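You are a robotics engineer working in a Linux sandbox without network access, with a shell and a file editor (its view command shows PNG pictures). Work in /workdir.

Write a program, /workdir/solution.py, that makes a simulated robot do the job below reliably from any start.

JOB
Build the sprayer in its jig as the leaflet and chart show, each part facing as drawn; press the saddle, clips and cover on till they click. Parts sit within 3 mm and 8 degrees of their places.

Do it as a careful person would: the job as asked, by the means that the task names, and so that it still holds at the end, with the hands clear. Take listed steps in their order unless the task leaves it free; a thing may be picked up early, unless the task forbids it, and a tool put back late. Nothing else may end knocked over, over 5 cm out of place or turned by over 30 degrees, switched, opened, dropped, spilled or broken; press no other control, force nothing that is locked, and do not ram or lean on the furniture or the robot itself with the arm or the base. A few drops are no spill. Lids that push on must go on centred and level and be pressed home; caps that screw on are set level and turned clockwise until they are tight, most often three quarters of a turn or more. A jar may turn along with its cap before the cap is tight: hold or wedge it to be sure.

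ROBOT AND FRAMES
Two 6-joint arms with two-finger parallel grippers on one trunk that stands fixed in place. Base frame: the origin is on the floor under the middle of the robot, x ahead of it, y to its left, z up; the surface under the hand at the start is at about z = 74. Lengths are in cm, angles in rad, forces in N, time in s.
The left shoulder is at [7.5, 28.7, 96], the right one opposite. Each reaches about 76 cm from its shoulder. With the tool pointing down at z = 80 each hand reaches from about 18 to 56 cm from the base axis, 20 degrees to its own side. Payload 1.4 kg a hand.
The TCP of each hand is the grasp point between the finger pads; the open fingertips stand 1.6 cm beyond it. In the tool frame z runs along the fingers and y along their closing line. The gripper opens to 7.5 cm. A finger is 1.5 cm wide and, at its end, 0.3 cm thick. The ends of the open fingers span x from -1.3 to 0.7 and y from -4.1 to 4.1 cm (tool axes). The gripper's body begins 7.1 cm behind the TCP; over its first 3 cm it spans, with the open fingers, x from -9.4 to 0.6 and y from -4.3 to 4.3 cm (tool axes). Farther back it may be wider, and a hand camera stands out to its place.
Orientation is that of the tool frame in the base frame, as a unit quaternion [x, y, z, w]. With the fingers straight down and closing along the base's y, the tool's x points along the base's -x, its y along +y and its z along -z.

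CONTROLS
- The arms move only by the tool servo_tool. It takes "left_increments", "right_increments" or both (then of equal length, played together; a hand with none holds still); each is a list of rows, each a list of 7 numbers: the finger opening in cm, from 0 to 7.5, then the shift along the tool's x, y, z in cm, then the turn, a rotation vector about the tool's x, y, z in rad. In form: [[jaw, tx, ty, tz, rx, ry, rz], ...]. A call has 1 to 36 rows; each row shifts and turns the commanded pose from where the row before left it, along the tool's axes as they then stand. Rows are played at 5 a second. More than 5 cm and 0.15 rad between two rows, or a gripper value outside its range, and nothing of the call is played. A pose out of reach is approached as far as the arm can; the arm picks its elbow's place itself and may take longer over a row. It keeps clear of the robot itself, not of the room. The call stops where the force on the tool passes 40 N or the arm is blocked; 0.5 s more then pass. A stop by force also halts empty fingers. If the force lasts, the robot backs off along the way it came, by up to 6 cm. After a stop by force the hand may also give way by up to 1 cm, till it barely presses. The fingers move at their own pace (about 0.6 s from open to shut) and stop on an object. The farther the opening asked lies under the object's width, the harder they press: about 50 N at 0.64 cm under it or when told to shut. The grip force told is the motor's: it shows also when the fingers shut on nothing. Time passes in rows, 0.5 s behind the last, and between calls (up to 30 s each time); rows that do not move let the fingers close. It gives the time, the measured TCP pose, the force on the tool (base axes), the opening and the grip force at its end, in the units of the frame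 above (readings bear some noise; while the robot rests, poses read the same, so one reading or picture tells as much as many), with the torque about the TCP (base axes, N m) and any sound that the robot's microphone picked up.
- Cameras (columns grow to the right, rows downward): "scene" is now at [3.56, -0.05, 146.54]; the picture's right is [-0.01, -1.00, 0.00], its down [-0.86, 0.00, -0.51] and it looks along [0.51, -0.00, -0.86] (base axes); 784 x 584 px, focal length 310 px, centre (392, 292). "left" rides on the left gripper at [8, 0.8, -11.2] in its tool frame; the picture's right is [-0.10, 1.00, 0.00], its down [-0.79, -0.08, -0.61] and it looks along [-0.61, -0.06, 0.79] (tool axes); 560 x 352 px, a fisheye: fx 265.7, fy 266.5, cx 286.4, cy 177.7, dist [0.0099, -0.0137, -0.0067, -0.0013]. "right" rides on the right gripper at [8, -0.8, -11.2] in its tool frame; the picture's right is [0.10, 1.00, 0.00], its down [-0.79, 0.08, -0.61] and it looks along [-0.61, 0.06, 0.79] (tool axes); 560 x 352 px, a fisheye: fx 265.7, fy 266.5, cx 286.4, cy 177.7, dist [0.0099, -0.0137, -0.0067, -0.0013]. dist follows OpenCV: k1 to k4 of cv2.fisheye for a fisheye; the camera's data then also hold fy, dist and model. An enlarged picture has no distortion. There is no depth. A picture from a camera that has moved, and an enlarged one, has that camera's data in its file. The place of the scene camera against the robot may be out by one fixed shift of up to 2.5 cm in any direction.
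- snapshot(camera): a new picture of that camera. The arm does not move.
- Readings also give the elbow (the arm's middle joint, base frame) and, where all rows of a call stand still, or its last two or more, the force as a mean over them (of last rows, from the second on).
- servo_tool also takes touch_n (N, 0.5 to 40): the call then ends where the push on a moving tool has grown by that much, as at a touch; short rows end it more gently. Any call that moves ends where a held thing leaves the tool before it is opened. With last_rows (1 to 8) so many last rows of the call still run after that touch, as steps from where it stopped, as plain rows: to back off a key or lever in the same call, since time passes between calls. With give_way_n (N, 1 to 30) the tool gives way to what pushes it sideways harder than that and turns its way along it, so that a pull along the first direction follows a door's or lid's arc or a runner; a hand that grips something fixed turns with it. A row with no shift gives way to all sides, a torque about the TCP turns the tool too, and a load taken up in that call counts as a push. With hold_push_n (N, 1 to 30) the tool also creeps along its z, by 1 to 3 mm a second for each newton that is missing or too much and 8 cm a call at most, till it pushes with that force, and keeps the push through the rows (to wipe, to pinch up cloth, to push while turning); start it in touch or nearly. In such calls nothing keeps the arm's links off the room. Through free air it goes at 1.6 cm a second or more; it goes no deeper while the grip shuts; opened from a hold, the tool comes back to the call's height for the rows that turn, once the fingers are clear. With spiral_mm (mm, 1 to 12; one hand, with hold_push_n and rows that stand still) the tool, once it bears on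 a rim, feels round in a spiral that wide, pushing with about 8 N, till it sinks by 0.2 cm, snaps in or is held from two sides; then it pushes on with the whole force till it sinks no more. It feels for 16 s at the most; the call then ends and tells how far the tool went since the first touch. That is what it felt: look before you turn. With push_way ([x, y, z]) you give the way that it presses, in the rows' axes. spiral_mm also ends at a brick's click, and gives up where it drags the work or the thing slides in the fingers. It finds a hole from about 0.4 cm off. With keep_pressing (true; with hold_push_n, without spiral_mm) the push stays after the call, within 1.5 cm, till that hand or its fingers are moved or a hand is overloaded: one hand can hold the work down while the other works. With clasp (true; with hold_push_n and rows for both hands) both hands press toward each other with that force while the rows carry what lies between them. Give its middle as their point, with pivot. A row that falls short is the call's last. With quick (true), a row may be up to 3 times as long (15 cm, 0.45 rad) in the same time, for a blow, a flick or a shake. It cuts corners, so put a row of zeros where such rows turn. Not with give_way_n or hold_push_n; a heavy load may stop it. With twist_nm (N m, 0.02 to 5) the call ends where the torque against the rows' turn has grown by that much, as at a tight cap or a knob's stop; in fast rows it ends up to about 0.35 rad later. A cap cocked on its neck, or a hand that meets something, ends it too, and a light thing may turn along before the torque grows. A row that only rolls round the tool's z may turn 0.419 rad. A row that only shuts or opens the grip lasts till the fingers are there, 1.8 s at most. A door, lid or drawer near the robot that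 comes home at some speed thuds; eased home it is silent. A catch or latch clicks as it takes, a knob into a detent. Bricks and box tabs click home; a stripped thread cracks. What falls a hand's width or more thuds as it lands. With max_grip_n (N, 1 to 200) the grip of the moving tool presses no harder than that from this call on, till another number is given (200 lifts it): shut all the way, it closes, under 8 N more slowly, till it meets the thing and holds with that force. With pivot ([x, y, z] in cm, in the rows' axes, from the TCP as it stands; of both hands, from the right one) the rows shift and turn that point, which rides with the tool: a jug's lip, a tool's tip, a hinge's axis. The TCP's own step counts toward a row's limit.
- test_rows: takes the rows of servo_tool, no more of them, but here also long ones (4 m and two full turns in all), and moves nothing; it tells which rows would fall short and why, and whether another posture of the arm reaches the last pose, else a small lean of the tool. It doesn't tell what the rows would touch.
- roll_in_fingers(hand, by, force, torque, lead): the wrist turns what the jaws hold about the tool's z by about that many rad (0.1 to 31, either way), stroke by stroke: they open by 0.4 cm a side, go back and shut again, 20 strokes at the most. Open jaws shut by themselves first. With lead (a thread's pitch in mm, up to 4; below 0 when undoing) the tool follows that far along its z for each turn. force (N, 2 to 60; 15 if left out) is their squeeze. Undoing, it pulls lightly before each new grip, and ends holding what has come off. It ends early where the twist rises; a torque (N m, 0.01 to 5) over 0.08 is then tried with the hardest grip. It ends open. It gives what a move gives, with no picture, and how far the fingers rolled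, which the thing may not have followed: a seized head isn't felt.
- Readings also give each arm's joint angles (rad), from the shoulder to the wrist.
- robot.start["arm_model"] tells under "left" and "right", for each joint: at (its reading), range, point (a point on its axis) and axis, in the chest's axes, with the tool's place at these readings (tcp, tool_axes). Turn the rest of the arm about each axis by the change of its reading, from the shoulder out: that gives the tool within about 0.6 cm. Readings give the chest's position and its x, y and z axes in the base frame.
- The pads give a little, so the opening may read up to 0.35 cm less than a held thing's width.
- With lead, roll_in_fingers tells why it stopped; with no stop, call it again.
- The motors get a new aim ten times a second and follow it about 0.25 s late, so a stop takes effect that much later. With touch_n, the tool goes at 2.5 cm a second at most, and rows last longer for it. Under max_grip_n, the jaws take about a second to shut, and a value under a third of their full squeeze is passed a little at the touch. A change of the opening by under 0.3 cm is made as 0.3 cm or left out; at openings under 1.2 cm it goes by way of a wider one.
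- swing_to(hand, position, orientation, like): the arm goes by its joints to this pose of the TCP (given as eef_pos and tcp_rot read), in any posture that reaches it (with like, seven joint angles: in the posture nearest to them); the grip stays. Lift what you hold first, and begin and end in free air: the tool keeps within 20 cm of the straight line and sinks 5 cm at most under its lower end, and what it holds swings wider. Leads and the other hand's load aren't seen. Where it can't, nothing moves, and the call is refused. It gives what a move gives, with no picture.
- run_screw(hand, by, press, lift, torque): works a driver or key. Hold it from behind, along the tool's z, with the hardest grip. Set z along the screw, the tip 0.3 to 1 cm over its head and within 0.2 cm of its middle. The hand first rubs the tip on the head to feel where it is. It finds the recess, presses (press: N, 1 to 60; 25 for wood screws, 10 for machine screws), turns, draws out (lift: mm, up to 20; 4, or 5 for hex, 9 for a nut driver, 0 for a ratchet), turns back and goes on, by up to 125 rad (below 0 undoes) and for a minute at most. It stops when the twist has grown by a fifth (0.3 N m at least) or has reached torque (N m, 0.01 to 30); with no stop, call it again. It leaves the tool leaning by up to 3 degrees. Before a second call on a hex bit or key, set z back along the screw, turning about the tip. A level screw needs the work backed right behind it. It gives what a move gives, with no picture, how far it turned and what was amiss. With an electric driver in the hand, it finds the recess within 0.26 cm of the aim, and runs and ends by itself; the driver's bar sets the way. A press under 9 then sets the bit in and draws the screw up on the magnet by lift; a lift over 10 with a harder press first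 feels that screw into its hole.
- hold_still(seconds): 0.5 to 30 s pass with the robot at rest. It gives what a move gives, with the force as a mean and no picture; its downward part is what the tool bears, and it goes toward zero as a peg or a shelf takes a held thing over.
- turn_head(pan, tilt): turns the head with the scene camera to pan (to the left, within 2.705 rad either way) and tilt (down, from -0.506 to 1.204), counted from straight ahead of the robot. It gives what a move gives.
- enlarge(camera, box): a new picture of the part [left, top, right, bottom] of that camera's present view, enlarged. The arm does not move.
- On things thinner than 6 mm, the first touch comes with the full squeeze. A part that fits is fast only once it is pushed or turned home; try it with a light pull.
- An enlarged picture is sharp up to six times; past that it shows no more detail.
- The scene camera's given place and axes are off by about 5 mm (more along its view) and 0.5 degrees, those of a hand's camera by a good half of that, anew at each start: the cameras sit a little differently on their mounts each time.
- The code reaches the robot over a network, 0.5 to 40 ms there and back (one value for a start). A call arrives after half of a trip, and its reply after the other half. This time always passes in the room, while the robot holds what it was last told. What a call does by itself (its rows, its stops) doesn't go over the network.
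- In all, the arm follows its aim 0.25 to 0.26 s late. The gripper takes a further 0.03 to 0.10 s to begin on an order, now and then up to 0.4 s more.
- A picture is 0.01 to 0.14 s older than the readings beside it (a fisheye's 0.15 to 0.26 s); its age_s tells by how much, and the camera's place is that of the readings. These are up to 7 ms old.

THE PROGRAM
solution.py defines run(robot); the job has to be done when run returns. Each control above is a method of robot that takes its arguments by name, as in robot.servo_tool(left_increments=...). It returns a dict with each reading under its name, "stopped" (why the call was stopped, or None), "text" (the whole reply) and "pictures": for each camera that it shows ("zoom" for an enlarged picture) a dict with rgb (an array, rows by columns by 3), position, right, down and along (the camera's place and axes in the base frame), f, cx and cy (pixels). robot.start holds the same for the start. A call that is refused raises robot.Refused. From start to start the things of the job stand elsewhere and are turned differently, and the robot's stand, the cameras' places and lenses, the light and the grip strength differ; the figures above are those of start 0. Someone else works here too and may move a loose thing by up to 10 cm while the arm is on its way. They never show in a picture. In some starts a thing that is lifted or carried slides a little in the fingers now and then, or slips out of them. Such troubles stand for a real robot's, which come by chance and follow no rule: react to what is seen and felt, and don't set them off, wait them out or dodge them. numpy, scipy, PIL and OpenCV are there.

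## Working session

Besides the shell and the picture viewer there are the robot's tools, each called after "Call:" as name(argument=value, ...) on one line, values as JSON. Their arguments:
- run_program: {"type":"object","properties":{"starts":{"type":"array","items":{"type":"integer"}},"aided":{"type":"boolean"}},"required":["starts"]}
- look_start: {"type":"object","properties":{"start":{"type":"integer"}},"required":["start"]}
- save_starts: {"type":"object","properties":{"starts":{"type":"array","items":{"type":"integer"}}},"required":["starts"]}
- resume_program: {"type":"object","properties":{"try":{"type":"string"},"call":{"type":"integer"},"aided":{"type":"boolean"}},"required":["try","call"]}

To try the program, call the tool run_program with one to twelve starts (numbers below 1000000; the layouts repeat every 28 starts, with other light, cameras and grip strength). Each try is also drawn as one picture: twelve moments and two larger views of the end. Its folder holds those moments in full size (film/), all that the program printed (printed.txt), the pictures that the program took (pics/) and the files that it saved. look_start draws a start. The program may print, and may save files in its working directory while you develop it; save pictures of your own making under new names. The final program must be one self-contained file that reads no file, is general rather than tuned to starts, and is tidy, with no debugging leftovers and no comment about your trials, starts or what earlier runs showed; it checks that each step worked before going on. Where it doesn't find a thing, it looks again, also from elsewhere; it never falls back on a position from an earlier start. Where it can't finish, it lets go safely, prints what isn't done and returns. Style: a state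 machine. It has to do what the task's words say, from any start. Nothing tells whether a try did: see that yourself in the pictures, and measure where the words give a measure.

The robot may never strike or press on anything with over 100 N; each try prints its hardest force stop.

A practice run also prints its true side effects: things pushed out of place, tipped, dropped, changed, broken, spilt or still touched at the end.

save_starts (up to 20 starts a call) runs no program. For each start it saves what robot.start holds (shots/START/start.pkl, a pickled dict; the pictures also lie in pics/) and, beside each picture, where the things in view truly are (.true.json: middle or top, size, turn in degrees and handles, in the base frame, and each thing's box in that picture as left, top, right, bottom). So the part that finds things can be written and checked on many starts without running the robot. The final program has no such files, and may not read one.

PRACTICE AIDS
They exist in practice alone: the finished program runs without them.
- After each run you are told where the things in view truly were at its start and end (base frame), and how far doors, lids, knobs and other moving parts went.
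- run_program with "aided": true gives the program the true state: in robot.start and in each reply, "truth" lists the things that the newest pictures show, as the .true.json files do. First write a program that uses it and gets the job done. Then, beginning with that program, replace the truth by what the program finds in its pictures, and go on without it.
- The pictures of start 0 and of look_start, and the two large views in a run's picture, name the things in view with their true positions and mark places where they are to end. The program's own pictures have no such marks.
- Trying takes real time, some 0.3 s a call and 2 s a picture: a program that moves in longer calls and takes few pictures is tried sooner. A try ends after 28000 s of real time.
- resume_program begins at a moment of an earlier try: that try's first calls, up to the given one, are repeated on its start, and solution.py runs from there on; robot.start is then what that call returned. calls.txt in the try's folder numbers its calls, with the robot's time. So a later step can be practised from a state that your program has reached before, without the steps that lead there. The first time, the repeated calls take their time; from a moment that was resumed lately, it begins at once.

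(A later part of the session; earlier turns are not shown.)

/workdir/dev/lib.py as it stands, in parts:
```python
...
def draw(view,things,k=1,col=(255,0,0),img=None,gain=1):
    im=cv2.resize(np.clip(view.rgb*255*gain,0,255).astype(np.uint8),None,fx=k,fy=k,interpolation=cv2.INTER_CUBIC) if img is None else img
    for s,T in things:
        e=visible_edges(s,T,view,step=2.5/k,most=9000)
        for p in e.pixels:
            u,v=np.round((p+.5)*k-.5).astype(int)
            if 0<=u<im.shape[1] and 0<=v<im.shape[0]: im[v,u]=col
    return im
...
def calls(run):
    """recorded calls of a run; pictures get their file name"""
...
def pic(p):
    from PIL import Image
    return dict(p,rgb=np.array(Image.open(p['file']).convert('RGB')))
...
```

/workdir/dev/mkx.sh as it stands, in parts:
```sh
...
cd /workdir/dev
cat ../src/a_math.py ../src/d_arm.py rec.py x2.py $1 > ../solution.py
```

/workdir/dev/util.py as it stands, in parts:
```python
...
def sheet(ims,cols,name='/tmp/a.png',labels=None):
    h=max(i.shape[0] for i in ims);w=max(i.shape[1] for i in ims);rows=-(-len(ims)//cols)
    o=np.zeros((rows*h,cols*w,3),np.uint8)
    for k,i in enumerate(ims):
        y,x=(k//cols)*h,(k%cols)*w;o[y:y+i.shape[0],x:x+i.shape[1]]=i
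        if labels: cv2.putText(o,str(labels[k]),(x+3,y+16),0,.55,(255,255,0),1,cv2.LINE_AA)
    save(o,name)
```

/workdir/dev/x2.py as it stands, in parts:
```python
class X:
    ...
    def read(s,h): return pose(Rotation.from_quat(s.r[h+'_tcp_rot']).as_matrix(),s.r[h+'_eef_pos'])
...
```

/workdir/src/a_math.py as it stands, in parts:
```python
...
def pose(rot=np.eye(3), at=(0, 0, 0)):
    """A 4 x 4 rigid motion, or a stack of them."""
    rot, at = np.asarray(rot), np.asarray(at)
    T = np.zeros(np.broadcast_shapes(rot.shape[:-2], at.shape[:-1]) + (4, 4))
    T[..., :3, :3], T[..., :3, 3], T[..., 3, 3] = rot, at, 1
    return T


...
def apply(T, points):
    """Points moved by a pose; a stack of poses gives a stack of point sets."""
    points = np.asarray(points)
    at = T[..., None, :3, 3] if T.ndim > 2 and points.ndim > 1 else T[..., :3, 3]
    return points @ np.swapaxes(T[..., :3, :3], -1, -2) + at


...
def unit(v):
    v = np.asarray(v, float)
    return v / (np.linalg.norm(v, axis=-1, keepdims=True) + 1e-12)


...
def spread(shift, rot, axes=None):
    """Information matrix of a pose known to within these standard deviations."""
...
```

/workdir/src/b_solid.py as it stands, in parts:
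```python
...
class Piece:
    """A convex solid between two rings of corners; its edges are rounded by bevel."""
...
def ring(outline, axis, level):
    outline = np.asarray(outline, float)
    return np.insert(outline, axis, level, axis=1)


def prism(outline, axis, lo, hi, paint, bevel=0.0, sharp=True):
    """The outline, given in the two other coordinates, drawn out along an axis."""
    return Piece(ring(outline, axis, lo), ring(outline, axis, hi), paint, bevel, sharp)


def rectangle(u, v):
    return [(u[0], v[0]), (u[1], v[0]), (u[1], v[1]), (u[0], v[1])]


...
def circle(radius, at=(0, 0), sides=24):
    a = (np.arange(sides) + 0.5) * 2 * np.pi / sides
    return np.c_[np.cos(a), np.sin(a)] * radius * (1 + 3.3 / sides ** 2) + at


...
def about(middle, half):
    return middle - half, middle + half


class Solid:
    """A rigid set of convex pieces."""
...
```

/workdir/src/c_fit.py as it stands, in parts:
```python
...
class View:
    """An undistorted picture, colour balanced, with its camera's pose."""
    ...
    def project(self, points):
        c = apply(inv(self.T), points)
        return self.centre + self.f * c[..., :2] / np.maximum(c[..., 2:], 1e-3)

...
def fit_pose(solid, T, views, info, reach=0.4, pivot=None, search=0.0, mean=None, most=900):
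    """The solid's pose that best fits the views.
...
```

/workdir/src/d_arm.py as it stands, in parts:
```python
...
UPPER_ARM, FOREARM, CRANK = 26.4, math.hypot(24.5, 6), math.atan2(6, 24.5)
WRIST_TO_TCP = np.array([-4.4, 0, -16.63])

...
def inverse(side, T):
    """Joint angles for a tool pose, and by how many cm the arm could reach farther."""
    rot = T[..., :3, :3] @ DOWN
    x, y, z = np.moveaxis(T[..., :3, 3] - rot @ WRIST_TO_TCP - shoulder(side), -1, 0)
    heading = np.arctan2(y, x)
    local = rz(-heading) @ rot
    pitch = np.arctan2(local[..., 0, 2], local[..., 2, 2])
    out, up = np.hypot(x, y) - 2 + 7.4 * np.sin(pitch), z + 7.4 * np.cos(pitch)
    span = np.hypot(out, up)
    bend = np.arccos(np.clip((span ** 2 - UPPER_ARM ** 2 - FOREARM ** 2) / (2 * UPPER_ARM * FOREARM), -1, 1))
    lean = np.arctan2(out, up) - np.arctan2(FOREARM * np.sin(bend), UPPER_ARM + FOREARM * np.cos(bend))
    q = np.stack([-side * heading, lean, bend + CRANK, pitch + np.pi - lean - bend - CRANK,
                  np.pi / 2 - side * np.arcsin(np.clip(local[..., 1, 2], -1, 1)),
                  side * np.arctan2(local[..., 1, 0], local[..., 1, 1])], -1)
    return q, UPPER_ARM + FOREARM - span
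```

View /tmp/a.png

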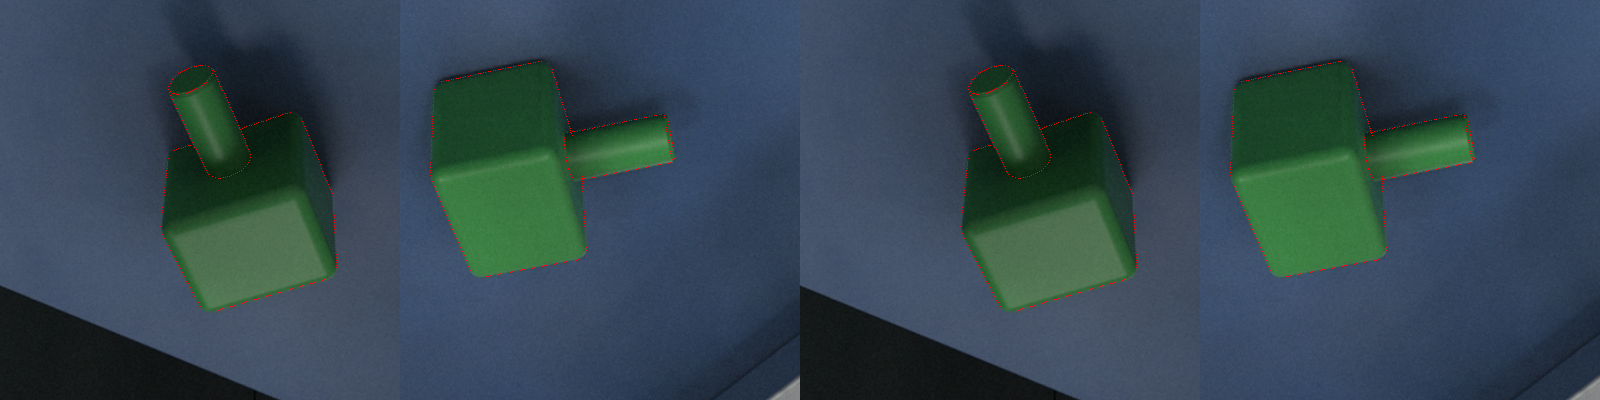

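```bash
cd /workdir; python - <<'E'
s=open('src/d_arm.py').read()
s=s.replace("""    bend = np.arccos(np.clip((span ** 2 - UPPER_ARM ** 2 - FOREARM ** 2) / (2 * UPPER_ARM * FOREARM), -1, 1))
""","""    bend = np.arccos(np.clip((span ** 2 - UPPER_ARM ** 2 - FOREARM ** 2) / (2 * UPPER_ARM * FOREARM),
                             -1, math.cos(LEAST_BEND)))
""").replace("WRIST_TO_TCP = np","LEAST_BEND = 0.12\nWRIST_TO_TCP = np")
open('src/d_arm.py','w').write(s)
E
cat > src/e_models.py <<'E'
# ---------------------------------------------------------------- shapes of the things
# Frame of the sprayer: x from the handle to the barrel, y from the jet to the motor,
# z up from the shell's rim. Each part's own frame has these axes when it is seated.

TABLE_Z = 74.0
PLATE = 1.0
RIM = 2.95
BARREL = 6.0
HANDLE_POSTS = [(2.0, 8.3), (2.0, 0.9), (-8.14, 8.31), (-8.14, 1.3)]
BARREL_POSTS = [(8.15, 10.0), (3.85, 10.0), (7.965, 1.2), (8.05, -9.8), (3.94, -9.8)]


def rounded(x, y, radius, grow=0.0):
    """Outline of a rectangle with round corners, grown on every side."""
    corners = [(x[1] - radius, y[1] - radius), (x[0] + radius, y[1] - radius),
               (x[0] + radius, y[0] + radius), (x[1] - radius, y[0] + radius)]
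    angles = (np.arange(4)[:, None] + np.arange(5) / 4) * np.pi / 2
    return (np.array(corners)[:, None] + (radius + grow) * np.stack([np.cos(angles), np.sin(angles)], -1)
            ).reshape(-1, 2)


def handle_outline(grow=0.0, back=2.99):
    return rounded((-9.25, back), (0.19, 9.31), 1.36, grow)


def window_outline(grow=0.0):
    return rounded((-7.23, 1.29), (1.70, 5.70), 0.89, grow)


def loft(loops, paint, sharp=True):
    """A closed band whose cross sections run through the loops, given as (outline, level)."""
    sections = np.stack([ring(outline, 2, level) for outline, level in loops], 1)
    return [Piece(a, b, paint, sharp=sharp) for a, b in zip(sections, np.roll(sections, -1, 0))]


def chamfered(axis, face, way, thick, span, floor, top, chamfer, paint):
    """A wall that faces against way along the axis, with a lead-in at its top."""
    profile = [(face, floor), (face + way * thick, floor), (face + way * thick, top),
               (face + way * chamfer, top), (face, top - chamfer)]
    return prism(profile, 1 - axis, *span, paint)


def guides(axis, middle, half, thick, span, floor, top):
    return [chamfered(axis, middle + way * half, way, thick, span, floor, top, 0.15, 'grey') for way in (-1, 1)]


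def cradle(axis, place, half, bed, ribs, floor, top=-0.05):
    """Ribs across the axis and two end stops round a part with these half sizes."""
    thin = half[axis] < 0.5
    pieces = guides(1 - axis, place[1 - axis], half[1 - axis], 0.21,
                    about(place[axis], min(0.6, half[axis] + 0.21)), floor, -0.4)
    for rib in ribs:
        spans = [about(place[axis], half[axis]), about(rib, 0.205)]
        pieces += guides(axis, place[axis], half[axis], 0.21 if thin else 0.3, spans[1], floor, top)
        pieces.append(box(spans[axis], spans[1 - axis], (floor, bed), 'grey'))
    return pieces


def ledges(axis, place, reach, bed, floor, top):
    """The two pockets that take the legs of a clip whose width lies along the axis."""
    pieces = []
    for way in (-1, 1):
        spans = [about(place[axis], 0.657), sorted(place[1 - axis] + way * np.array(reach))]
        pieces += guides(axis, place[axis], 0.657, 0.25, spans[1], floor, top)
        pieces.append(box(spans[axis], spans[1 - axis], (floor, bed), 'grey'))
    return pieces


SEATS = {'water pump': (BARREL, 2.053, 0.14), 'pump motor': (BARREL, 6.706, 0.04),
         'inlet valve': (BARREL, -5.994, 0.29), 'inline filter': (BARREL, -2.294, 0.045),
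         'brass jet': (BARREL, -9.551, 0.047), 'lamp board': (BARREL, -7.947, 0.05),
         'trigger switch': (2.143, 4.003, 0.27), 'battery cell': (-3.276, 7.509, 0.25),
         'charging board': (-8.09, 4.702, 0.0), 'control board': (-3.022, 0.768, 0.0),
         'far cell clip': (-1.77, 7.509, 0.6), 'near cell clip': (-4.778, 7.509, 0.6),
         'motor saddle': (BARREL, 6.706, 0.64), 'vented cover': (0, 0, 0)}


def shell_solid():
    deep, floor = -2.3, -1.64
    pieces = [rod(1.42, 0, 2.13, 2.89, 'grey', (-6.02, 0.05), bevel=0.1),
              prism(circle(0.3, (-6.02, 0.05), 8), 0, 1.6, 2.13, 'grey', sharp=False)]
    for way in (-1, 1):
        end = [(3.25, 0), (8.75, 0), (8.5, -1.2), (7.2, -2.2), (4.8, -2.2), (3.5, -1.2)]
        pieces += [box(sorted(BARREL + way * np.array([2.75, 3.05])), (-11.1, 11.1), (-0.5, 0), 'grey'),
                   box(sorted(BARREL + way * np.array([3.05, 3.25])), (-0.24, 9.38), (-0.5, 0), 'grey'),
                   prism(end, 1, *sorted((way * 10.7, way * 11.1)), 'grey')]
    for a in np.arange(8) * np.pi / 8:
        section = [(BARREL + r * math.cos(t), -0.45 - (r - 1.0) * math.sin(t))
                   for r, t in ((2.75, a), (3.05, a), (3.05, a + np.pi / 8), (2.75, a + np.pi / 8))]
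        pieces.append(prism(section, 1, -11.1, 11.1, 'grey', sharp=False))
    for outer, inner, low in ((handle_outline(), handle_outline(-0.31), floor),
                              (window_outline(0.31), window_outline(), -1.95)):
        pieces += loft([(outer, low), (outer, 0), (inner, 0), (inner, low)], 'grey')
    pieces += loft([(handle_outline(-0.2), -1.95), (handle_outline(), floor), (window_outline(0.1), floor),
                    (window_outline(0.1), -1.95)], 'grey', sharp=False)
    for outside, inside, way in ((0.19, 0.5, 1), (9.31, 9.0, -1)):
        pieces += [box((1.4, 2.9), sorted((outside, inside)), (floor, 0), 'grey'),
                   prism([(2.9, inside), (1.9, inside), (2.9, inside + way)], 2, floor, 0, 'grey', sharp=False)]
    for posts, top in ((BARREL_POSTS, 1.165), (HANDLE_POSTS, 1.05)):
        pieces += [rod(0.265, 2, -1.5, top, 'grey', at, sides=12) for at in posts]
    pieces += cradle(0, SEATS['pump motor'], (1.387, 2.136), -1.31, (8.307, 5.104), deep)
    pieces += cradle(0, SEATS['water pump'], (1.336, 1.784), -1.16, (3.252, 1.851), deep)
    pieces += cradle(0, SEATS['inline filter'], (0.935, 1.63), -0.855, (-1.196, -3.39), deep)
    pieces += cradle(0, SEATS['inlet valve'], (0.937, 1.136), -0.76, (-5.243, -6.746), deep)
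    pieces += cradle(0, SEATS['brass jet'], (0.835, 0.836), -0.753, (-9.149,), deep)
    pieces += cradle(1, SEATS['lamp board'], (1.738, 0.113), -1.55, (4.546, 7.454), deep)
    pieces += cradle(1, SEATS['battery cell'], (3.294, 0.938), -0.653, (-0.368, -6.184), floor, top=0.26)
    pieces += cradle(0, SEATS['trigger switch'], (0.354, 1.435), -0.75, (5.0, 3.0), floor)
    pieces += cradle(1, SEATS['control board'], (3.548, 0.113), -1.3, (0.187, -6.231), floor)
    pieces += cradle(0, SEATS['charging board'], (0.113, 2.04), -1.3, (6.41, 3.0), floor)
    for name in ('far cell clip', 'near cell clip'):
        pieces += ledges(0, SEATS[name], (0.956, 1.416), -0.25, floor, 0.15)
    return Solid(pieces + ledges(1, SEATS['motor saddle'], (1.416, 1.877), -0.36, deep, 0.05))


def cover_solid():
    pieces = []
    for radius, top, span in ((3.05, 2.53, (-11.1, 11.1)), (3.25, 2.75, (-0.24, 9.38))):
        dome = [(BARREL + radius * math.cos(a), 0.7 + (top - 0.7) * math.sin(a)) for a in np.linspace(0, np.pi, 17)]
        pieces.append(prism([(BARREL + radius, 0)] + dome + [(BARREL - radius, 0)], 1, *span, 'white'))
    edge = [(0, 0)] + [(0.26 * (1 - math.cos(a)), 1.68 + 0.26 * math.sin(a)) for a in np.linspace(0, np.pi / 2, 4)]
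    pieces += loft([(handle_outline(-inset, 4.5), z) for inset, z in edge]
                   + [(window_outline(inset), z) for inset, z in edge[::-1]], 'white')
    return Solid(pieces + [rod(0.32, 2, 1.93, 1.944, 'any', at, sides=12) for at in HANDLE_POSTS])


def jig_solid():
    blocks = [(0, 9.348, 1, (5.04, 8.05)), (0, 9.237, 1, (-10.28, -8.05)), (0, 2.823, -1, (-10.28, -8.05)),
              (1, 9.426, 1, (-5.01, -1.5)), (1, 0.156, -1, (-5.01, -1.5)), (0, -9.293, -1, (3.03, 6.55))]
    pads = [((-8.84, -7.63), (1.02, 8.57), 1.0), ((4.83, 7.25), (8.05, 9.06), 0.38),
            ((4.83, 7.25), (0.51, 2.53), 0.28), ((4.83, 7.25), (-9.57, -8.56), 0.38)]
    return Solid([box((-11.25, 11.25), (-13.1, 13.1), (-PLATE, 0), 'grey', bevel=0.1)]
                 + [chamfered(axis, face, way, 1.25, span, 0, 2.82, 0.4, 'blue') for axis, face, way, span in blocks]
                 + [box(x, y, (0, height), 'blue') for x, y, height in pads])


def kitting_board(rails, slots):
    """A board with pairs of rails, as (axis, place, half gap, half length, height), and slots."""
    for axis, place, reach in slots:
        for way in (-1, 1):
            rails = rails + [(axis, np.add(place, way * reach * np.eye(2)[1 - axis]), 0.11, 0.25, 1.1)]
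    pieces = [box((-5.5, 5.5), (-12.5, 12.5), (-0.8, 0), 'grey', bevel=0.08)]
    for axis, place, gap, length, height in rails:
        for way in (-1, 1):
            spans = [sorted(place[axis] + way * np.array([gap, gap + 0.25])), about(place[1 - axis], length)]
            pieces.append(box(spans[axis], spans[1 - axis], (0, height), 'grey', sharp=False))
    return Solid(pieces)


def arch(axis, outer, inner, half_height, paint):
    """A clip or saddle whose legs stand apart along the axis."""
    bar = half_height - 0.25
    outlines = [rectangle((-outer, outer), (bar, half_height))]
    for way in (-1, 1):
        outlines.append([(way * outer, bar), (way * outer, -half_height), (way * (inner + 0.135), -half_height),
                         (way * inner, 0.21 - half_height), (way * inner, bar)])
    return [prism(outline, 1 - axis, -0.6, 0.6, paint) for outline in outlines]


def banded(radius, axis, levels, paints):
    return [rod(radius, axis, lo, hi, paint, bevel=0.06 * (lo == levels[0] or hi == levels[-1]))
            for lo, hi, paint in zip(levels, levels[1:], paints)]


Pad = namedtuple('Pad', 'axis span patches')


def pad(axis, half_width, *patches):
    """Two opposite faces that the fingers may hold, with their patches in the other two coordinates."""
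    return Pad(axis, (-half_width, half_width), patches)


class Kind:
    """What is known of a sort of part: its shape, where to hold it and its symmetry."""

    def __init__(self, pieces, paint, pads, entry, round_axis=None, two_way=False, snaps=False,
                 weight_at=(0, 0, 0)):
        self.solid = pieces if isinstance(pieces, Solid) else Solid(pieces)
        self.paint, self.pads, self.entry = PAINT[paint], pads, entry
        self.round_axis, self.two_way, self.snaps = round_axis, two_way, snaps
        self.weight_at = np.array(weight_at, float)
        self.large = self.solid.radius > 8


def square(u, v):
    return (-u, u), (-v, v)


def arch_pads(axis, outer, inner, half_height):
    legs = [(sorted((way * inner, way * outer)), (-half_height, half_height)) for way in (-1, 1)]
    return [pad(axis, outer, square(0.6, half_height)),
            pad(1 - axis, 0.6, ((-outer, outer), (half_height - 0.25, half_height)), *legs)]


def handle_pads(z):
    return [Pad(1, (0.19, 1.70), [((-6.3, 0.4), z)]), Pad(1, (5.70, 9.31), [((-6.3, 0.4), z)]),
            Pad(0, (-9.25, -7.23), [((2.6, 4.8), z)])]


PUMP = Kind([box((-1.29, 1.29), (-0.78, 1.75), (-1.3, 1.3), 'black', bevel=0.15),
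             box((-1.29, 1.29), (-1.75, -0.78), (-1.3, 1.3), 'cream', bevel=0.15),
             rod(0.3, 1, -2.29, -1.75, 'cream', (0, -0.11), bevel=0.04, sides=16),
             box((-0.19, 0.19), (0.465, 1.465), (1.3, 1.305), 'white'),
             prism([(-0.64, 0.465), (0.64, 0.465), (0, -0.4)], 2, 1.3, 1.305, 'white')],
            'black', [pad(1, 1.75, square(1.15, 1.15)), pad(0, 1.3, square(1.6, 1.15)),
                      pad(2, 1.3, square(1.15, 1.6))], entry=1.11)
MOTOR = Kind(banded(1.35, 1, (-2.1, 1.46, 2.1), ('silver', 'red'))
             + [rod(0.35, 1, -2.77, -2.1, 'brass', bevel=0.04, sides=16)],
             'red', [pad(0, 1.35, square(2.0, 0)), pad(1, 2.1, square(1.2, 0.5), square(0.5, 1.2), square(0.9, 0.9))],
             entry=0.91, round_axis=1)
VALVE = Kind([box((-0.9, 0.9), (-1.1, 1.1), (-1.05, 1.05), 'green', bevel=0.13),
              rod(0.35, 0, -2.42, -0.9, 'green', (0, -0.05), bevel=0.05, sides=16)],
             'green', [pad(1, 1.1, square(0.8, 0.95)), pad(0, 0.9, square(1.0, 0.95)), pad(2, 1.05, square(0.8, 1.0))],
             entry=0.71)
FILTER = Kind(banded(0.9, 1, (-1.6, -1.41, -1.11, 1.11, 1.41, 1.6), ('orange', 'white') * 2 + ('orange',)),
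              'orange', [pad(0, 0.9, square(1.5, 0)), pad(1, 1.6, square(0.8, 0.3), square(0.3, 0.8), square(0.6, 0.6))],
              entry=0.45, round_axis=1, two_way=True)
JET = Kind(banded(0.8, 1, (-0.8, 0.8), ('brass',))
           + [Piece(ring(circle(0.5, sides=16), 1, -0.8), ring(circle(0.25, sides=16), 1, -1.1), 'black')],
           'brass', [pad(0, 0.8, square(0.75, 0))], entry=0.36, round_axis=1)
LAMP = Kind([box((-1.7, 1.7), (-0.08, 0.08), (-1.6, 1.6), 'navy')]
            + [box(about(0.88 * math.cos(a), 0.18), (-0.26, -0.08), about(0.88 * math.sin(a), 0.16), 'cream', bevel=0.03)
               for a in np.arange(6) * np.pi / 3],
            'navy', [pad(1, 0.08, square(1.7, 1.6)), pad(0, 1.7, square(0, 1.6))], entry=1.5)
SWITCH = Kind([box((-0.31, 0.31), (-1.4, 1.4), (-1.02, 1.02), 'black', bevel=0.06),
               box((-0.21, 0.21), (-0.3, 0.3), (1.02, 1.28), 'red', bevel=0.05)],
              'black', [pad(0, 0.31, square(1.35, 1.0)), pad(1, 1.4, square(0.25, 1.0))], entry=0.71, two_way=True)
CELL = Kind(banded(0.9, 0, (-3.25, 2.0, 3.13, 3.25), ('purple', 'red', 'purple')),
            'purple', [pad(1, 0.9, square(3.1, 0)), pad(0, 3.25, square(0.8, 0.3), square(0.3, 0.8), square(0.6, 0.6))],
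            entry=0.3, round_axis=0)
CHARGER = Kind([box((-0.08, 0.08), (-2, 2), (-1.3, 1.3), 'red'),
                box((-0.39, -0.08), (-0.45, 0.45), (0.02, 0.77), 'silver', bevel=0.03),
                box((-0.22, -0.08), (0.81, 1.2), (0.28, 0.74), 'black')],
               'red', [pad(0, 0.08, square(2.0, 1.3)), pad(1, 2.0, square(0, 1.3))], entry=1.25)
CONTROL = Kind([box((-3.5, 3.5), (-0.08, 0.08), (-1.3, 1.3), 'green'),
                box((0.61, 1.81), (0.08, 0.3), (-0.16, 0.86), 'black', bevel=0.02),
                box((-1.36, -0.67), (0.08, 0.34), (-0.12, 0.52), 'silver', bevel=0.03),
                box((-2.38, -1.88), (0.08, 0.355), (-0.15, 0.49), 'cream', bevel=0.02)],
               'green', [pad(1, 0.08, square(3.5, 1.3))], entry=1.25)
CLIP = Kind(arch(1, 1.35, 0.95, 0.85, 'teal'), 'teal', arch_pads(1, 1.35, 0.95, 0.85),
            entry=0.4, two_way=True, snaps=True, weight_at=(0, 0, 0.2))
SADDLE = Kind(arch(0, 1.8, 1.45, 1.0, 'yellow'), 'yellow', arch_pads(0, 1.8, 1.45, 1.0),
              entry=0.41, two_way=True, snaps=True, weight_at=(0, 0, 0.3))
SHELL = Kind(shell_solid(), 'grey', handle_pads((-1.6, 0)), entry=2.1, weight_at=(3.0, 1.7, -1.0))
COVER = Kind(cover_solid(), 'white', handle_pads((0, 1.68)), entry=1.17, snaps=True, weight_at=(3.0, 1.7, 1.3))

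LEAFLET = [('lower shell', SHELL), ('water pump', PUMP), ('pump motor', MOTOR), ('inlet valve', VALVE),
           ('inline filter', FILTER), ('brass jet', JET), ('lamp board', LAMP), ('trigger switch', SWITCH),
           ('battery cell', CELL), ('charging board', CHARGER), ('control board', CONTROL),
           ('far cell clip', CLIP), ('near cell clip', CLIP), ('motor saddle', SADDLE), ('vented cover', COVER)]

TABLE = Solid([box((-100, 200), (-200, 200), (TABLE_Z - 4, TABLE_Z), 'table', sharp=False)])
JIG = jig_solid()
KITTING_BOARDS = {
    1: kitting_board([(0, (2.6, 8.05), 1.12, 1.45, 0.5), (0, (2.6, -8.5), 0.82, 1.1, 0.4),
                      (0, (-2.6, -3.0), 0.75, 0.56, 0.4)], [(1, (-2.6, 2.5), 1.45)]),
    -1: kitting_board([(1, (0, 9.8), 0.82, 2.3, 0.4), (0, (2.6, -8.5), 0.38, 1.0, 0.8)],
                      [(1, (0, 4.6), 3.2), (0, (2.6, -1.5), 1.7)])}

# ---------------------------------------------------------------- shape of a hand, in the tool's frame

# Cross sections of a finger: z, back and front edge in x, inner and outer face from the jaw line.
FINGER = np.array([(1.58, -0.58, 0.56, 0.0, 0.23), (-1.2, -3.1, 0.58, 0.03, 0.68), (-3.6, -5.35, 0.6, 0.12, 1.62),
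                   (-4.5, -6.5, 0.6, 0.15, 2.0), (-5.3, -9.4, 0.6, 0.2, 2.3), (-7.1, -9.4, 0.6, 0.2, 2.5)])


def finger_at(z, column):
    return np.interp(z, FINGER[::-1, 0], FINGER[::-1, column])


def hand_solid(gap):
    pieces = []
    for way in (-1, 1):
        rings = [[(x, way * (gap / 2 + y), z) for x, y in rectangle((back, front), (inner, outer))]
                 for z, back, front, inner, outer in FINGER]
        pieces += [Piece(a, b, 'hand', bevel=0.06, sharp=a[0][2] > -2) for a, b in zip(rings, rings[1:])]
    return Solid(pieces + [box((-9.4, 0.7), (-4.6, 4.6), (-10, -6.7), 'hand', sharp=False)])


def camera_mount(side):
    right, along = unit([-0.098 * side, 0.995, 0]), unit([-0.609, -0.06 * side, 0.791])
    return pose(np.stack([right, np.cross(along, right), along], 1), (8, 0.8 * side, -11.18))


def finger_points():
    """Points over the front part of one finger, with y counted from the jaw line."""
    points = []
    for z in np.r_[np.arange(1.6, 0, -0.15), np.arange(0, -4.6, -0.35)]:
        back, front, outer = finger_at(z, 1) - 0.03, finger_at(z, 2) + 0.04, finger_at(z, 4) + 0.04
        across = np.linspace(back, front, 2 + int((front - back) / (0.15 if z > 1.5 else 0.45 if z > -1 else 0.9)))
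        points += [(x, outer, z) for x in across] + [(x, 0.0, z) for x in (across if z > 1.5 else (back, front))]
        if z < 0:
            points += [(x, outer / 2, z) for x in (back, front)]
    return np.array(points)


def body_points(side):
    """Points round the gripper's body, the wrist and the camera."""
    palm = [(x, y, z) for x in np.linspace(-9.4, 0.6, 5) for y in np.linspace(-4.5, 4.5, 5) for z in (-7.0, -9.5)
            if z > -8 or abs(y) > 4 or x in (-9.4, 0.6)]
    heels = [(x, y, z) for x, z in ((-9.4, -5.3), (-7.5, -4.8)) for y in np.linspace(-3.5, 3.5, 5)]
    wrist = [(x, y, z) for z, radius in ((-13, 3.2), (-18, 5.0), (-23, 5.0)) for x, y in circle(radius, (-4.4, 0), 6)]
    cube = apply(camera_mount(side), list(itertools.product((-1.4, 1.4), (-1.4, 1.4), (-2.9, 0))))
    return np.vstack([palm, heels, wrist, cube, [(x, 0.4 * side, -12.5) for x in (2, 5)]])


FINGER_POINTS = finger_points()
BODY_POINTS = {side: body_points(side) for side in (1, -1)}
E
cd dev; cat > t_m.py <<'E'
from lib import *
L=calls('010_start28');ims=[]
x=None
for n,(name,k,r,tag) in enumerate(L):
    if tag and tag[0]=='body':
        R=L[n-1][2];H=pose(Rotation.from_quat(R['left_tcp_rot']).as_matrix(),R['left_eef_pos']);v=View(pic(r['pictures']['zoom']))
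        f=fit_pose(hand_solid(0),H,[v],spread(1,.04),reach=.6,pivot=H[:3,3],search=2);print(f.score)
        im=draw(v,[(hand_solid(0),f.T)],gain=1.5)
        for p in v.project(apply(f.T,BODY_POINTS[1])).astype(int):cv2.circle(im,tuple(map(int,p)),2,(0,255,0),-1)
        ims.append(im[60:460,:400])
sheet(ims,3);print(len(FINGER_POINTS),len(BODY_POINTS[1]),len(SHELL.solid.pieces))
E
python t_m.py
```

```text
1.0
0.8842208431412917
0.9721581097224643
259 79 184
```

View /tmp/a.png

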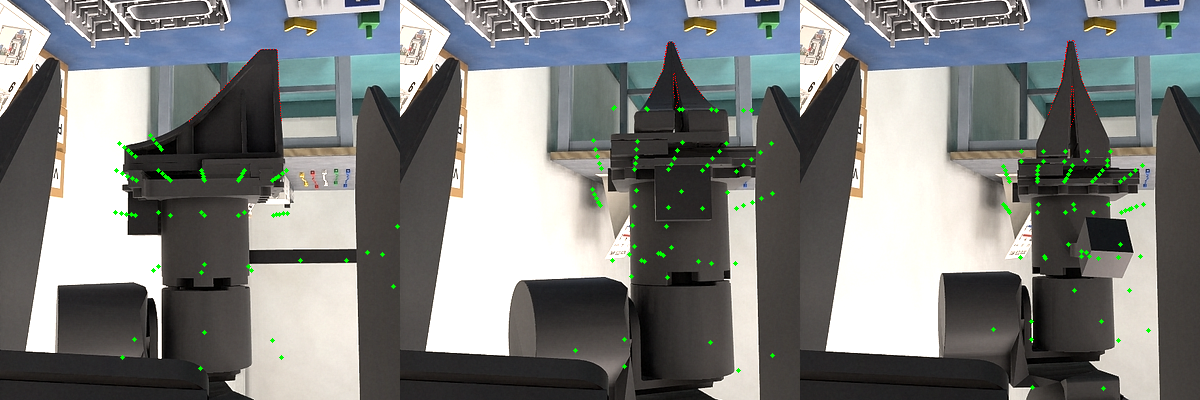

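```bash
cd /workdir; ls -la . src dev; wc -l src/*; cat src/a_math.py src/b_solid.py
```

```text
.:
total 44
drwxr-xr-x  8 agent agent  4096 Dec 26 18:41 .
drwxr-xr-x 22 root  root   4096 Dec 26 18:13 ..
drwxr-xr-x  2 agent agent  4096 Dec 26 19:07 dev
drwxr-xr-x  2 agent agent  4096 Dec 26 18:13 pics
drwxr-xr-x 21 agent agent  4096 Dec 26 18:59 runs
drwxr-xr-x 22 agent agent  4096 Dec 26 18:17 shots
-rw-r--r--  1 agent agent 10422 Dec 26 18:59 solution.py
drwxr-xr-x  2 agent agent  4096 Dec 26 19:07 src
drwxr-xr-x  3 agent agent  4096 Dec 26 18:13 start0

dev:
total 120
drwxr-xr-x 2 agent agent 4096 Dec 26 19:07 .
drwxr-xr-x 8 agent agent 4096 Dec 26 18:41 ..
-rw-r--r-- 1 agent agent 1012 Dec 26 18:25 e1.py
-rw-r--r-- 1 agent agent 2033 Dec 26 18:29 e2.py
-rw-r--r-- 1 agent agent 1260 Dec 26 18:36 e3.py
-rw-r--r-- 1 agent agent  449 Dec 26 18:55 e4.py
-rw-r--r-- 1 agent agent 1677 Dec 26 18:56 e5.py
-rw-r--r-- 1 agent agent  941 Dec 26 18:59 e6.py
-rw-r--r-- 1 agent agent 2072 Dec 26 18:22 kin.py
-rw-r--r-- 1 agent agent 1071 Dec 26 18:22 kin0.py
-rw-r--r-- 1 agent agent 4069 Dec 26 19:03 lib.py
-rw-r--r-- 1 agent agent 1915 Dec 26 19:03 m_cover.py
-rw-r--r-- 1 agent agent  892 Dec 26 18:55 m_fing.py
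-rw-r--r-- 1 agent agent 2702 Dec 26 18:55 m_jig.py
-rw-r--r-- 1 agent agent 4660 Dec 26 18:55 m_parts.py
-rw-r--r-- 1 agent agent 4719 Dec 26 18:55 m_shell.py
-rwxr-xr-x 1 agent agent   99 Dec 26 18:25 mk.sh
-rwxr-xr-x 1 agent agent   98 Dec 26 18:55 mkx.sh
-rw-r--r-- 1 agent agent  953 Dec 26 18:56 rec.py
-rw-r--r-- 1 agent agent  840 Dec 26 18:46 t.py
-rw-r--r-- 1 agent agent 1199 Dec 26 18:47 t2.py
-rw-r--r-- 1 agent agent 1901 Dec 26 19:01 t_cal.py
-rw-r--r-- 1 agent agent 1405 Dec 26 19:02 t_fing.py
-rw-r--r-- 1 agent agent  987 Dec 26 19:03 t_kit.py
-rw-r--r-- 1 agent agent  639 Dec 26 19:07 t_m.py
-rw-r--r-- 1 agent agent 1690 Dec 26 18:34 util.py
-rw-r--r-- 1 agent agent 2766 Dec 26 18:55 x2.py
-rw-r--r-- 1 agent agent 3736 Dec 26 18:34 xlib.py

src:
total 56
drwxr-xr-x 2 agent agent  4096 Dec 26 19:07 .
drwxr-xr-x 8 agent agent  4096 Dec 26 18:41 ..
-rw-r--r-- 1 agent agent  3295 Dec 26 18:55 a_math.py
-rw-r--r-- 1 agent agent  5544 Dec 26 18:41 b_solid.py
-rw-r--r-- 1 agent agent 12203 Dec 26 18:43 c_fit.py
-rw-r--r-- 1 agent agent  2533 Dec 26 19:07 d_arm.py
-rw-r--r-- 1 agent agent 17929 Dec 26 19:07 e_models.py
  122 src/a_math.py
  123 src/b_solid.py
  245 src/c_fit.py
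   57 src/d_arm.py
  308 src/e_models.py
  855 total
"""Builds the mist sprayer in its jig with two arms.

The parts, the jig and the grippers are described by small solid models. Every pose is
measured by fitting these models to the edges in the cameras' pictures. A state machine
takes the leaflet's steps in order: find, plan, pick, (turn over), seat, press, check.
Lengths are in cm, angles in rad, forces in N.
"""
import itertools
import math
from collections import namedtuple

import cv2
import numpy as np
from scipy.spatial.transform import Rotation

# ---------------------------------------------------------------- rigid motions

EX, EY, EZ = np.eye(3)
DEG = math.pi / 180


def pose(rot=np.eye(3), at=(0, 0, 0)):
    """A 4 x 4 rigid motion, or a stack of them."""
    rot, at = np.asarray(rot), np.asarray(at)
    T = np.zeros(np.broadcast_shapes(rot.shape[:-2], at.shape[:-1]) + (4, 4))
    T[..., :3, :3], T[..., :3, 3], T[..., 3, 3] = rot, at, 1
    return T


def inv(T):
    back = np.swapaxes(T[..., :3, :3], -1, -2)
    return pose(back, -(back @ T[..., :3, 3:])[..., 0])


def apply(T, points):
    """Points moved by a pose; a stack of poses gives a stack of point sets."""
    points = np.asarray(points)
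    at = T[..., None, :3, 3] if T.ndim > 2 and points.ndim > 1 else T[..., :3, 3]
    return points @ np.swapaxes(T[..., :3, :3], -1, -2) + at


def shifted(T, by):
    return pose(T[..., :3, :3], T[..., :3, 3] + by)


def norm(v):
    return float(np.linalg.norm(v))


def unit(v):
    v = np.asarray(v, float)
    return v / (np.linalg.norm(v, axis=-1, keepdims=True) + 1e-12)


def spin(axis, angle):
    """Rotation about the axis with this number, for one angle or an array of them."""
    i, j = (axis + 1) % 3, (axis + 2) % 3
    rot = np.zeros(np.shape(angle) + (3, 3))
    rot[..., axis, axis] = 1
    rot[..., i, i] = rot[..., j, j] = np.cos(angle)
    rot[..., j, i] = np.sin(angle)
    rot[..., i, j] = -rot[..., j, i]
    return rot


def rx(angle):
    return spin(0, angle)


def ry(angle):
    return spin(1, angle)


def rz(angle):
    return spin(2, angle)


def turn(vector):
    return cv2.Rodrigues(np.asarray(vector, float))[0]


def rotvec(rot):
    return Rotation.from_matrix(rot[:3, :3]).as_rotvec()


def angle_between(a, b):
    return math.acos(max(-1.0, min(1.0, float(unit(a) @ unit(b)))))


def aligning(a, b):
    """The smallest rotation that takes direction a to direction b."""
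    axis = np.cross(a, b)
    if norm(axis) < 1e-9:
        axis = np.cross(a, EX if abs(unit(a)[0]) < 0.9 else EY)
    return turn(unit(axis) * angle_between(a, b))


def moved(T, twist, pivot):
    """T after a turn twist[3:] about the pivot and a shift twist[:3]."""
    rot = turn(twist[3:])
    return pose(rot, pivot - rot @ pivot + twist[:3]) @ T


def twist_between(A, B, pivot):
    """The twist about the pivot that moves A to B."""
    D = B @ inv(A)
    return np.r_[apply(D, pivot) - pivot, rotvec(D)]


def blend(A, B, f):
    return moved(A, f * twist_between(A, B, A[:3, 3]), A[:3, 3])


def spread(shift, rot, axes=None):
    """Information matrix of a pose known to within these standard deviations."""
    info = np.diag(1 / np.r_[np.ones(3) * shift, np.ones(3) * rot] ** 2)
    if axes is None:
        return info
    B = np.kron(np.eye(2), axes[:3, :3])
    return B @ info @ B.T


# ---------------------------------------------------------------- solids

PAINTS = ['any', 'grey', 'silver', 'white', 'cream', 'black', 'red', 'orange', 'brass', 'yellow',
          'green', 'teal', 'blue', 'navy', 'purple', 'table', 'hand']
PAINT = {name: i for i, name in enumerate(PAINTS)}


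class Piece:
    """A convex solid between two rings of corners; its edges are rounded by bevel."""

    def __init__(self, ring0, ring1, paint, bevel=0.0, sharp=True):
        a, b = np.asarray(ring0, float), np.asarray(ring1, float)
        n = len(a)
        self.corners = np.vstack([a, b])
        self.paint, self.bevel, self.sharp = PAINT[paint], bevel, sharp
        self.middle = self.corners.mean(0)
        self.radius = np.linalg.norm(self.corners - self.middle, axis=1).max()
        i = np.arange(n)
        j = (i + 1) % n
        caps = [np.cross(r - r.mean(0), r[j] - r.mean(0)).sum(0) for r in (a, b)]
        normals = unit(np.vstack([np.cross(b[j] - a, b - a[j]), caps]))
        on_face = np.vstack([(a + a[j] + b + b[j]) / 4, a.mean(0), b.mean(0)])
        normals *= np.sign(((on_face - self.middle) * normals).sum(1))[:, None]
        self.normals, self.offsets = normals, (on_face * normals).sum(1)
        self.ends = np.r_[np.c_[i, j], np.c_[i, j] + n, np.c_[i, i + n]]
        self.faces = np.r_[np.c_[i, np.full(n, n)], np.c_[i, np.full(n, n + 1)], np.c_[i, (i - 1) % n]]


def ring(outline, axis, level):
    outline = np.asarray(outline, float)
    return np.insert(outline, axis, level, axis=1)


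def prism(outline, axis, lo, hi, paint, bevel=0.0, sharp=True):
    """The outline, given in the two other coordinates, drawn out along an axis."""
    return Piece(ring(outline, axis, lo), ring(outline, axis, hi), paint, bevel, sharp)


def rectangle(u, v):
    return [(u[0], v[0]), (u[1], v[0]), (u[1], v[1]), (u[0], v[1])]


def box(x, y, z, paint, bevel=0.0, sharp=True):
    return prism(rectangle(x, y), 2, z[0], z[1], paint, bevel, sharp)


def circle(radius, at=(0, 0), sides=24):
    a = (np.arange(sides) + 0.5) * 2 * np.pi / sides
    return np.c_[np.cos(a), np.sin(a)] * radius * (1 + 3.3 / sides ** 2) + at


def rod(radius, axis, lo, hi, paint, at=(0, 0), bevel=0.0, sides=24):
    return prism(circle(radius, at, sides), axis, lo, hi, paint, bevel)


def about(middle, half):
    return middle - half, middle + half


class Solid:
    """A rigid set of convex pieces."""

    def __init__(self, pieces):
        self.pieces = pieces
        self.corners = np.vstack([p.corners for p in pieces])
        self.lo, self.hi = self.corners.min(0), self.corners.max(0)
        self.middle = (self.lo + self.hi) / 2
        self.radius = np.linalg.norm(self.corners - self.middle, axis=1).max()
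        self.middles = np.array([p.middle for p in pieces])
        self.radii = np.array([p.radius for p in pieces])
        self.paints = np.array([p.paint for p in pieces])
        self.piece_lo = np.array([p.corners.min(0) for p in pieces])
        self.piece_hi = np.array([p.corners.max(0) for p in pieces])
        self.edges = np.vstack([p.corners[p.ends] for p in pieces])
        self.edge_normals = np.vstack([p.normals[p.faces] for p in pieces])
        self.edge_piece = np.concatenate([np.full(len(p.ends), i) for i, p in enumerate(pieces)])
        self.edge_bevel = np.array([p.bevel for p in pieces])[self.edge_piece]
        self.edge_sharp = np.array([p.sharp for p in pieces])[self.edge_piece]
        self.edge_smooth = (self.edge_normals[:, 0] * self.edge_normals[:, 1]).sum(1) > 0.85

    def cast(self, T, origin, rays, hits):
        """Lowers hits (distance, paint, normal) where unit rays meet this solid sooner."""
        o = apply(inv(T), origin)
        local = rays @ T[:3, :3]
        to = self.middles - o
        reach = np.sqrt(np.maximum((to ** 2).sum(1) - self.radii ** 2, 0))
        reach[reach == 0] = -1e9
        near = to @ local.T > reach[:, None]
        for k in np.flatnonzero(near.any(1)):
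            piece, rows = self.pieces[k], np.flatnonzero(near[k])
            slope = local[rows] @ piece.normals.T
            t = (piece.offsets - piece.normals @ o) / np.where(np.abs(slope) < 1e-12, 1e-12, slope)
            entering = np.where(slope < 0, t, -1e9)
            enter, leave = entering.max(1), np.where(slope >= 0, t, 1e9).min(1)
            met = (enter < leave) & (enter > 0) & (enter < hits[0][rows])
            rows = rows[met]
            hits[0][rows], hits[1][rows] = enter[met], piece.paint
            hits[2][rows] = piece.normals[entering[met].argmax(1)] @ T[:3, :3].T

    def clearance(self, points, cap):
        """Distance of local points from this solid, negative inside, at most cap."""
        out = np.full(len(points), float(cap))
        rows = np.flatnonzero(((points > self.lo - cap) & (points < self.hi + cap)).all(1))
        if not len(rows):
            return out
        points = points[rows]
        near = ((self.piece_hi > points.min(0) - cap) & (self.piece_lo < points.max(0) + cap)).all(1)
        best = out[rows]
        for k in np.flatnonzero(near):
            piece = self.pieces[k]
            best = np.minimum(best, (points @ piece.normals.T - piece.offsets).max(1))
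        out[rows] = best
        return out


def cast(things, origin, rays):
    """Distance, paint and normal of what each ray meets first among (solid, pose) pairs."""
    hits = np.full(len(rays), 1e6), np.zeros(len(rays), int), np.zeros((len(rays), 3))
    for solid, T in things:
        solid.cast(T, origin, rays, hits)
    return hits
```

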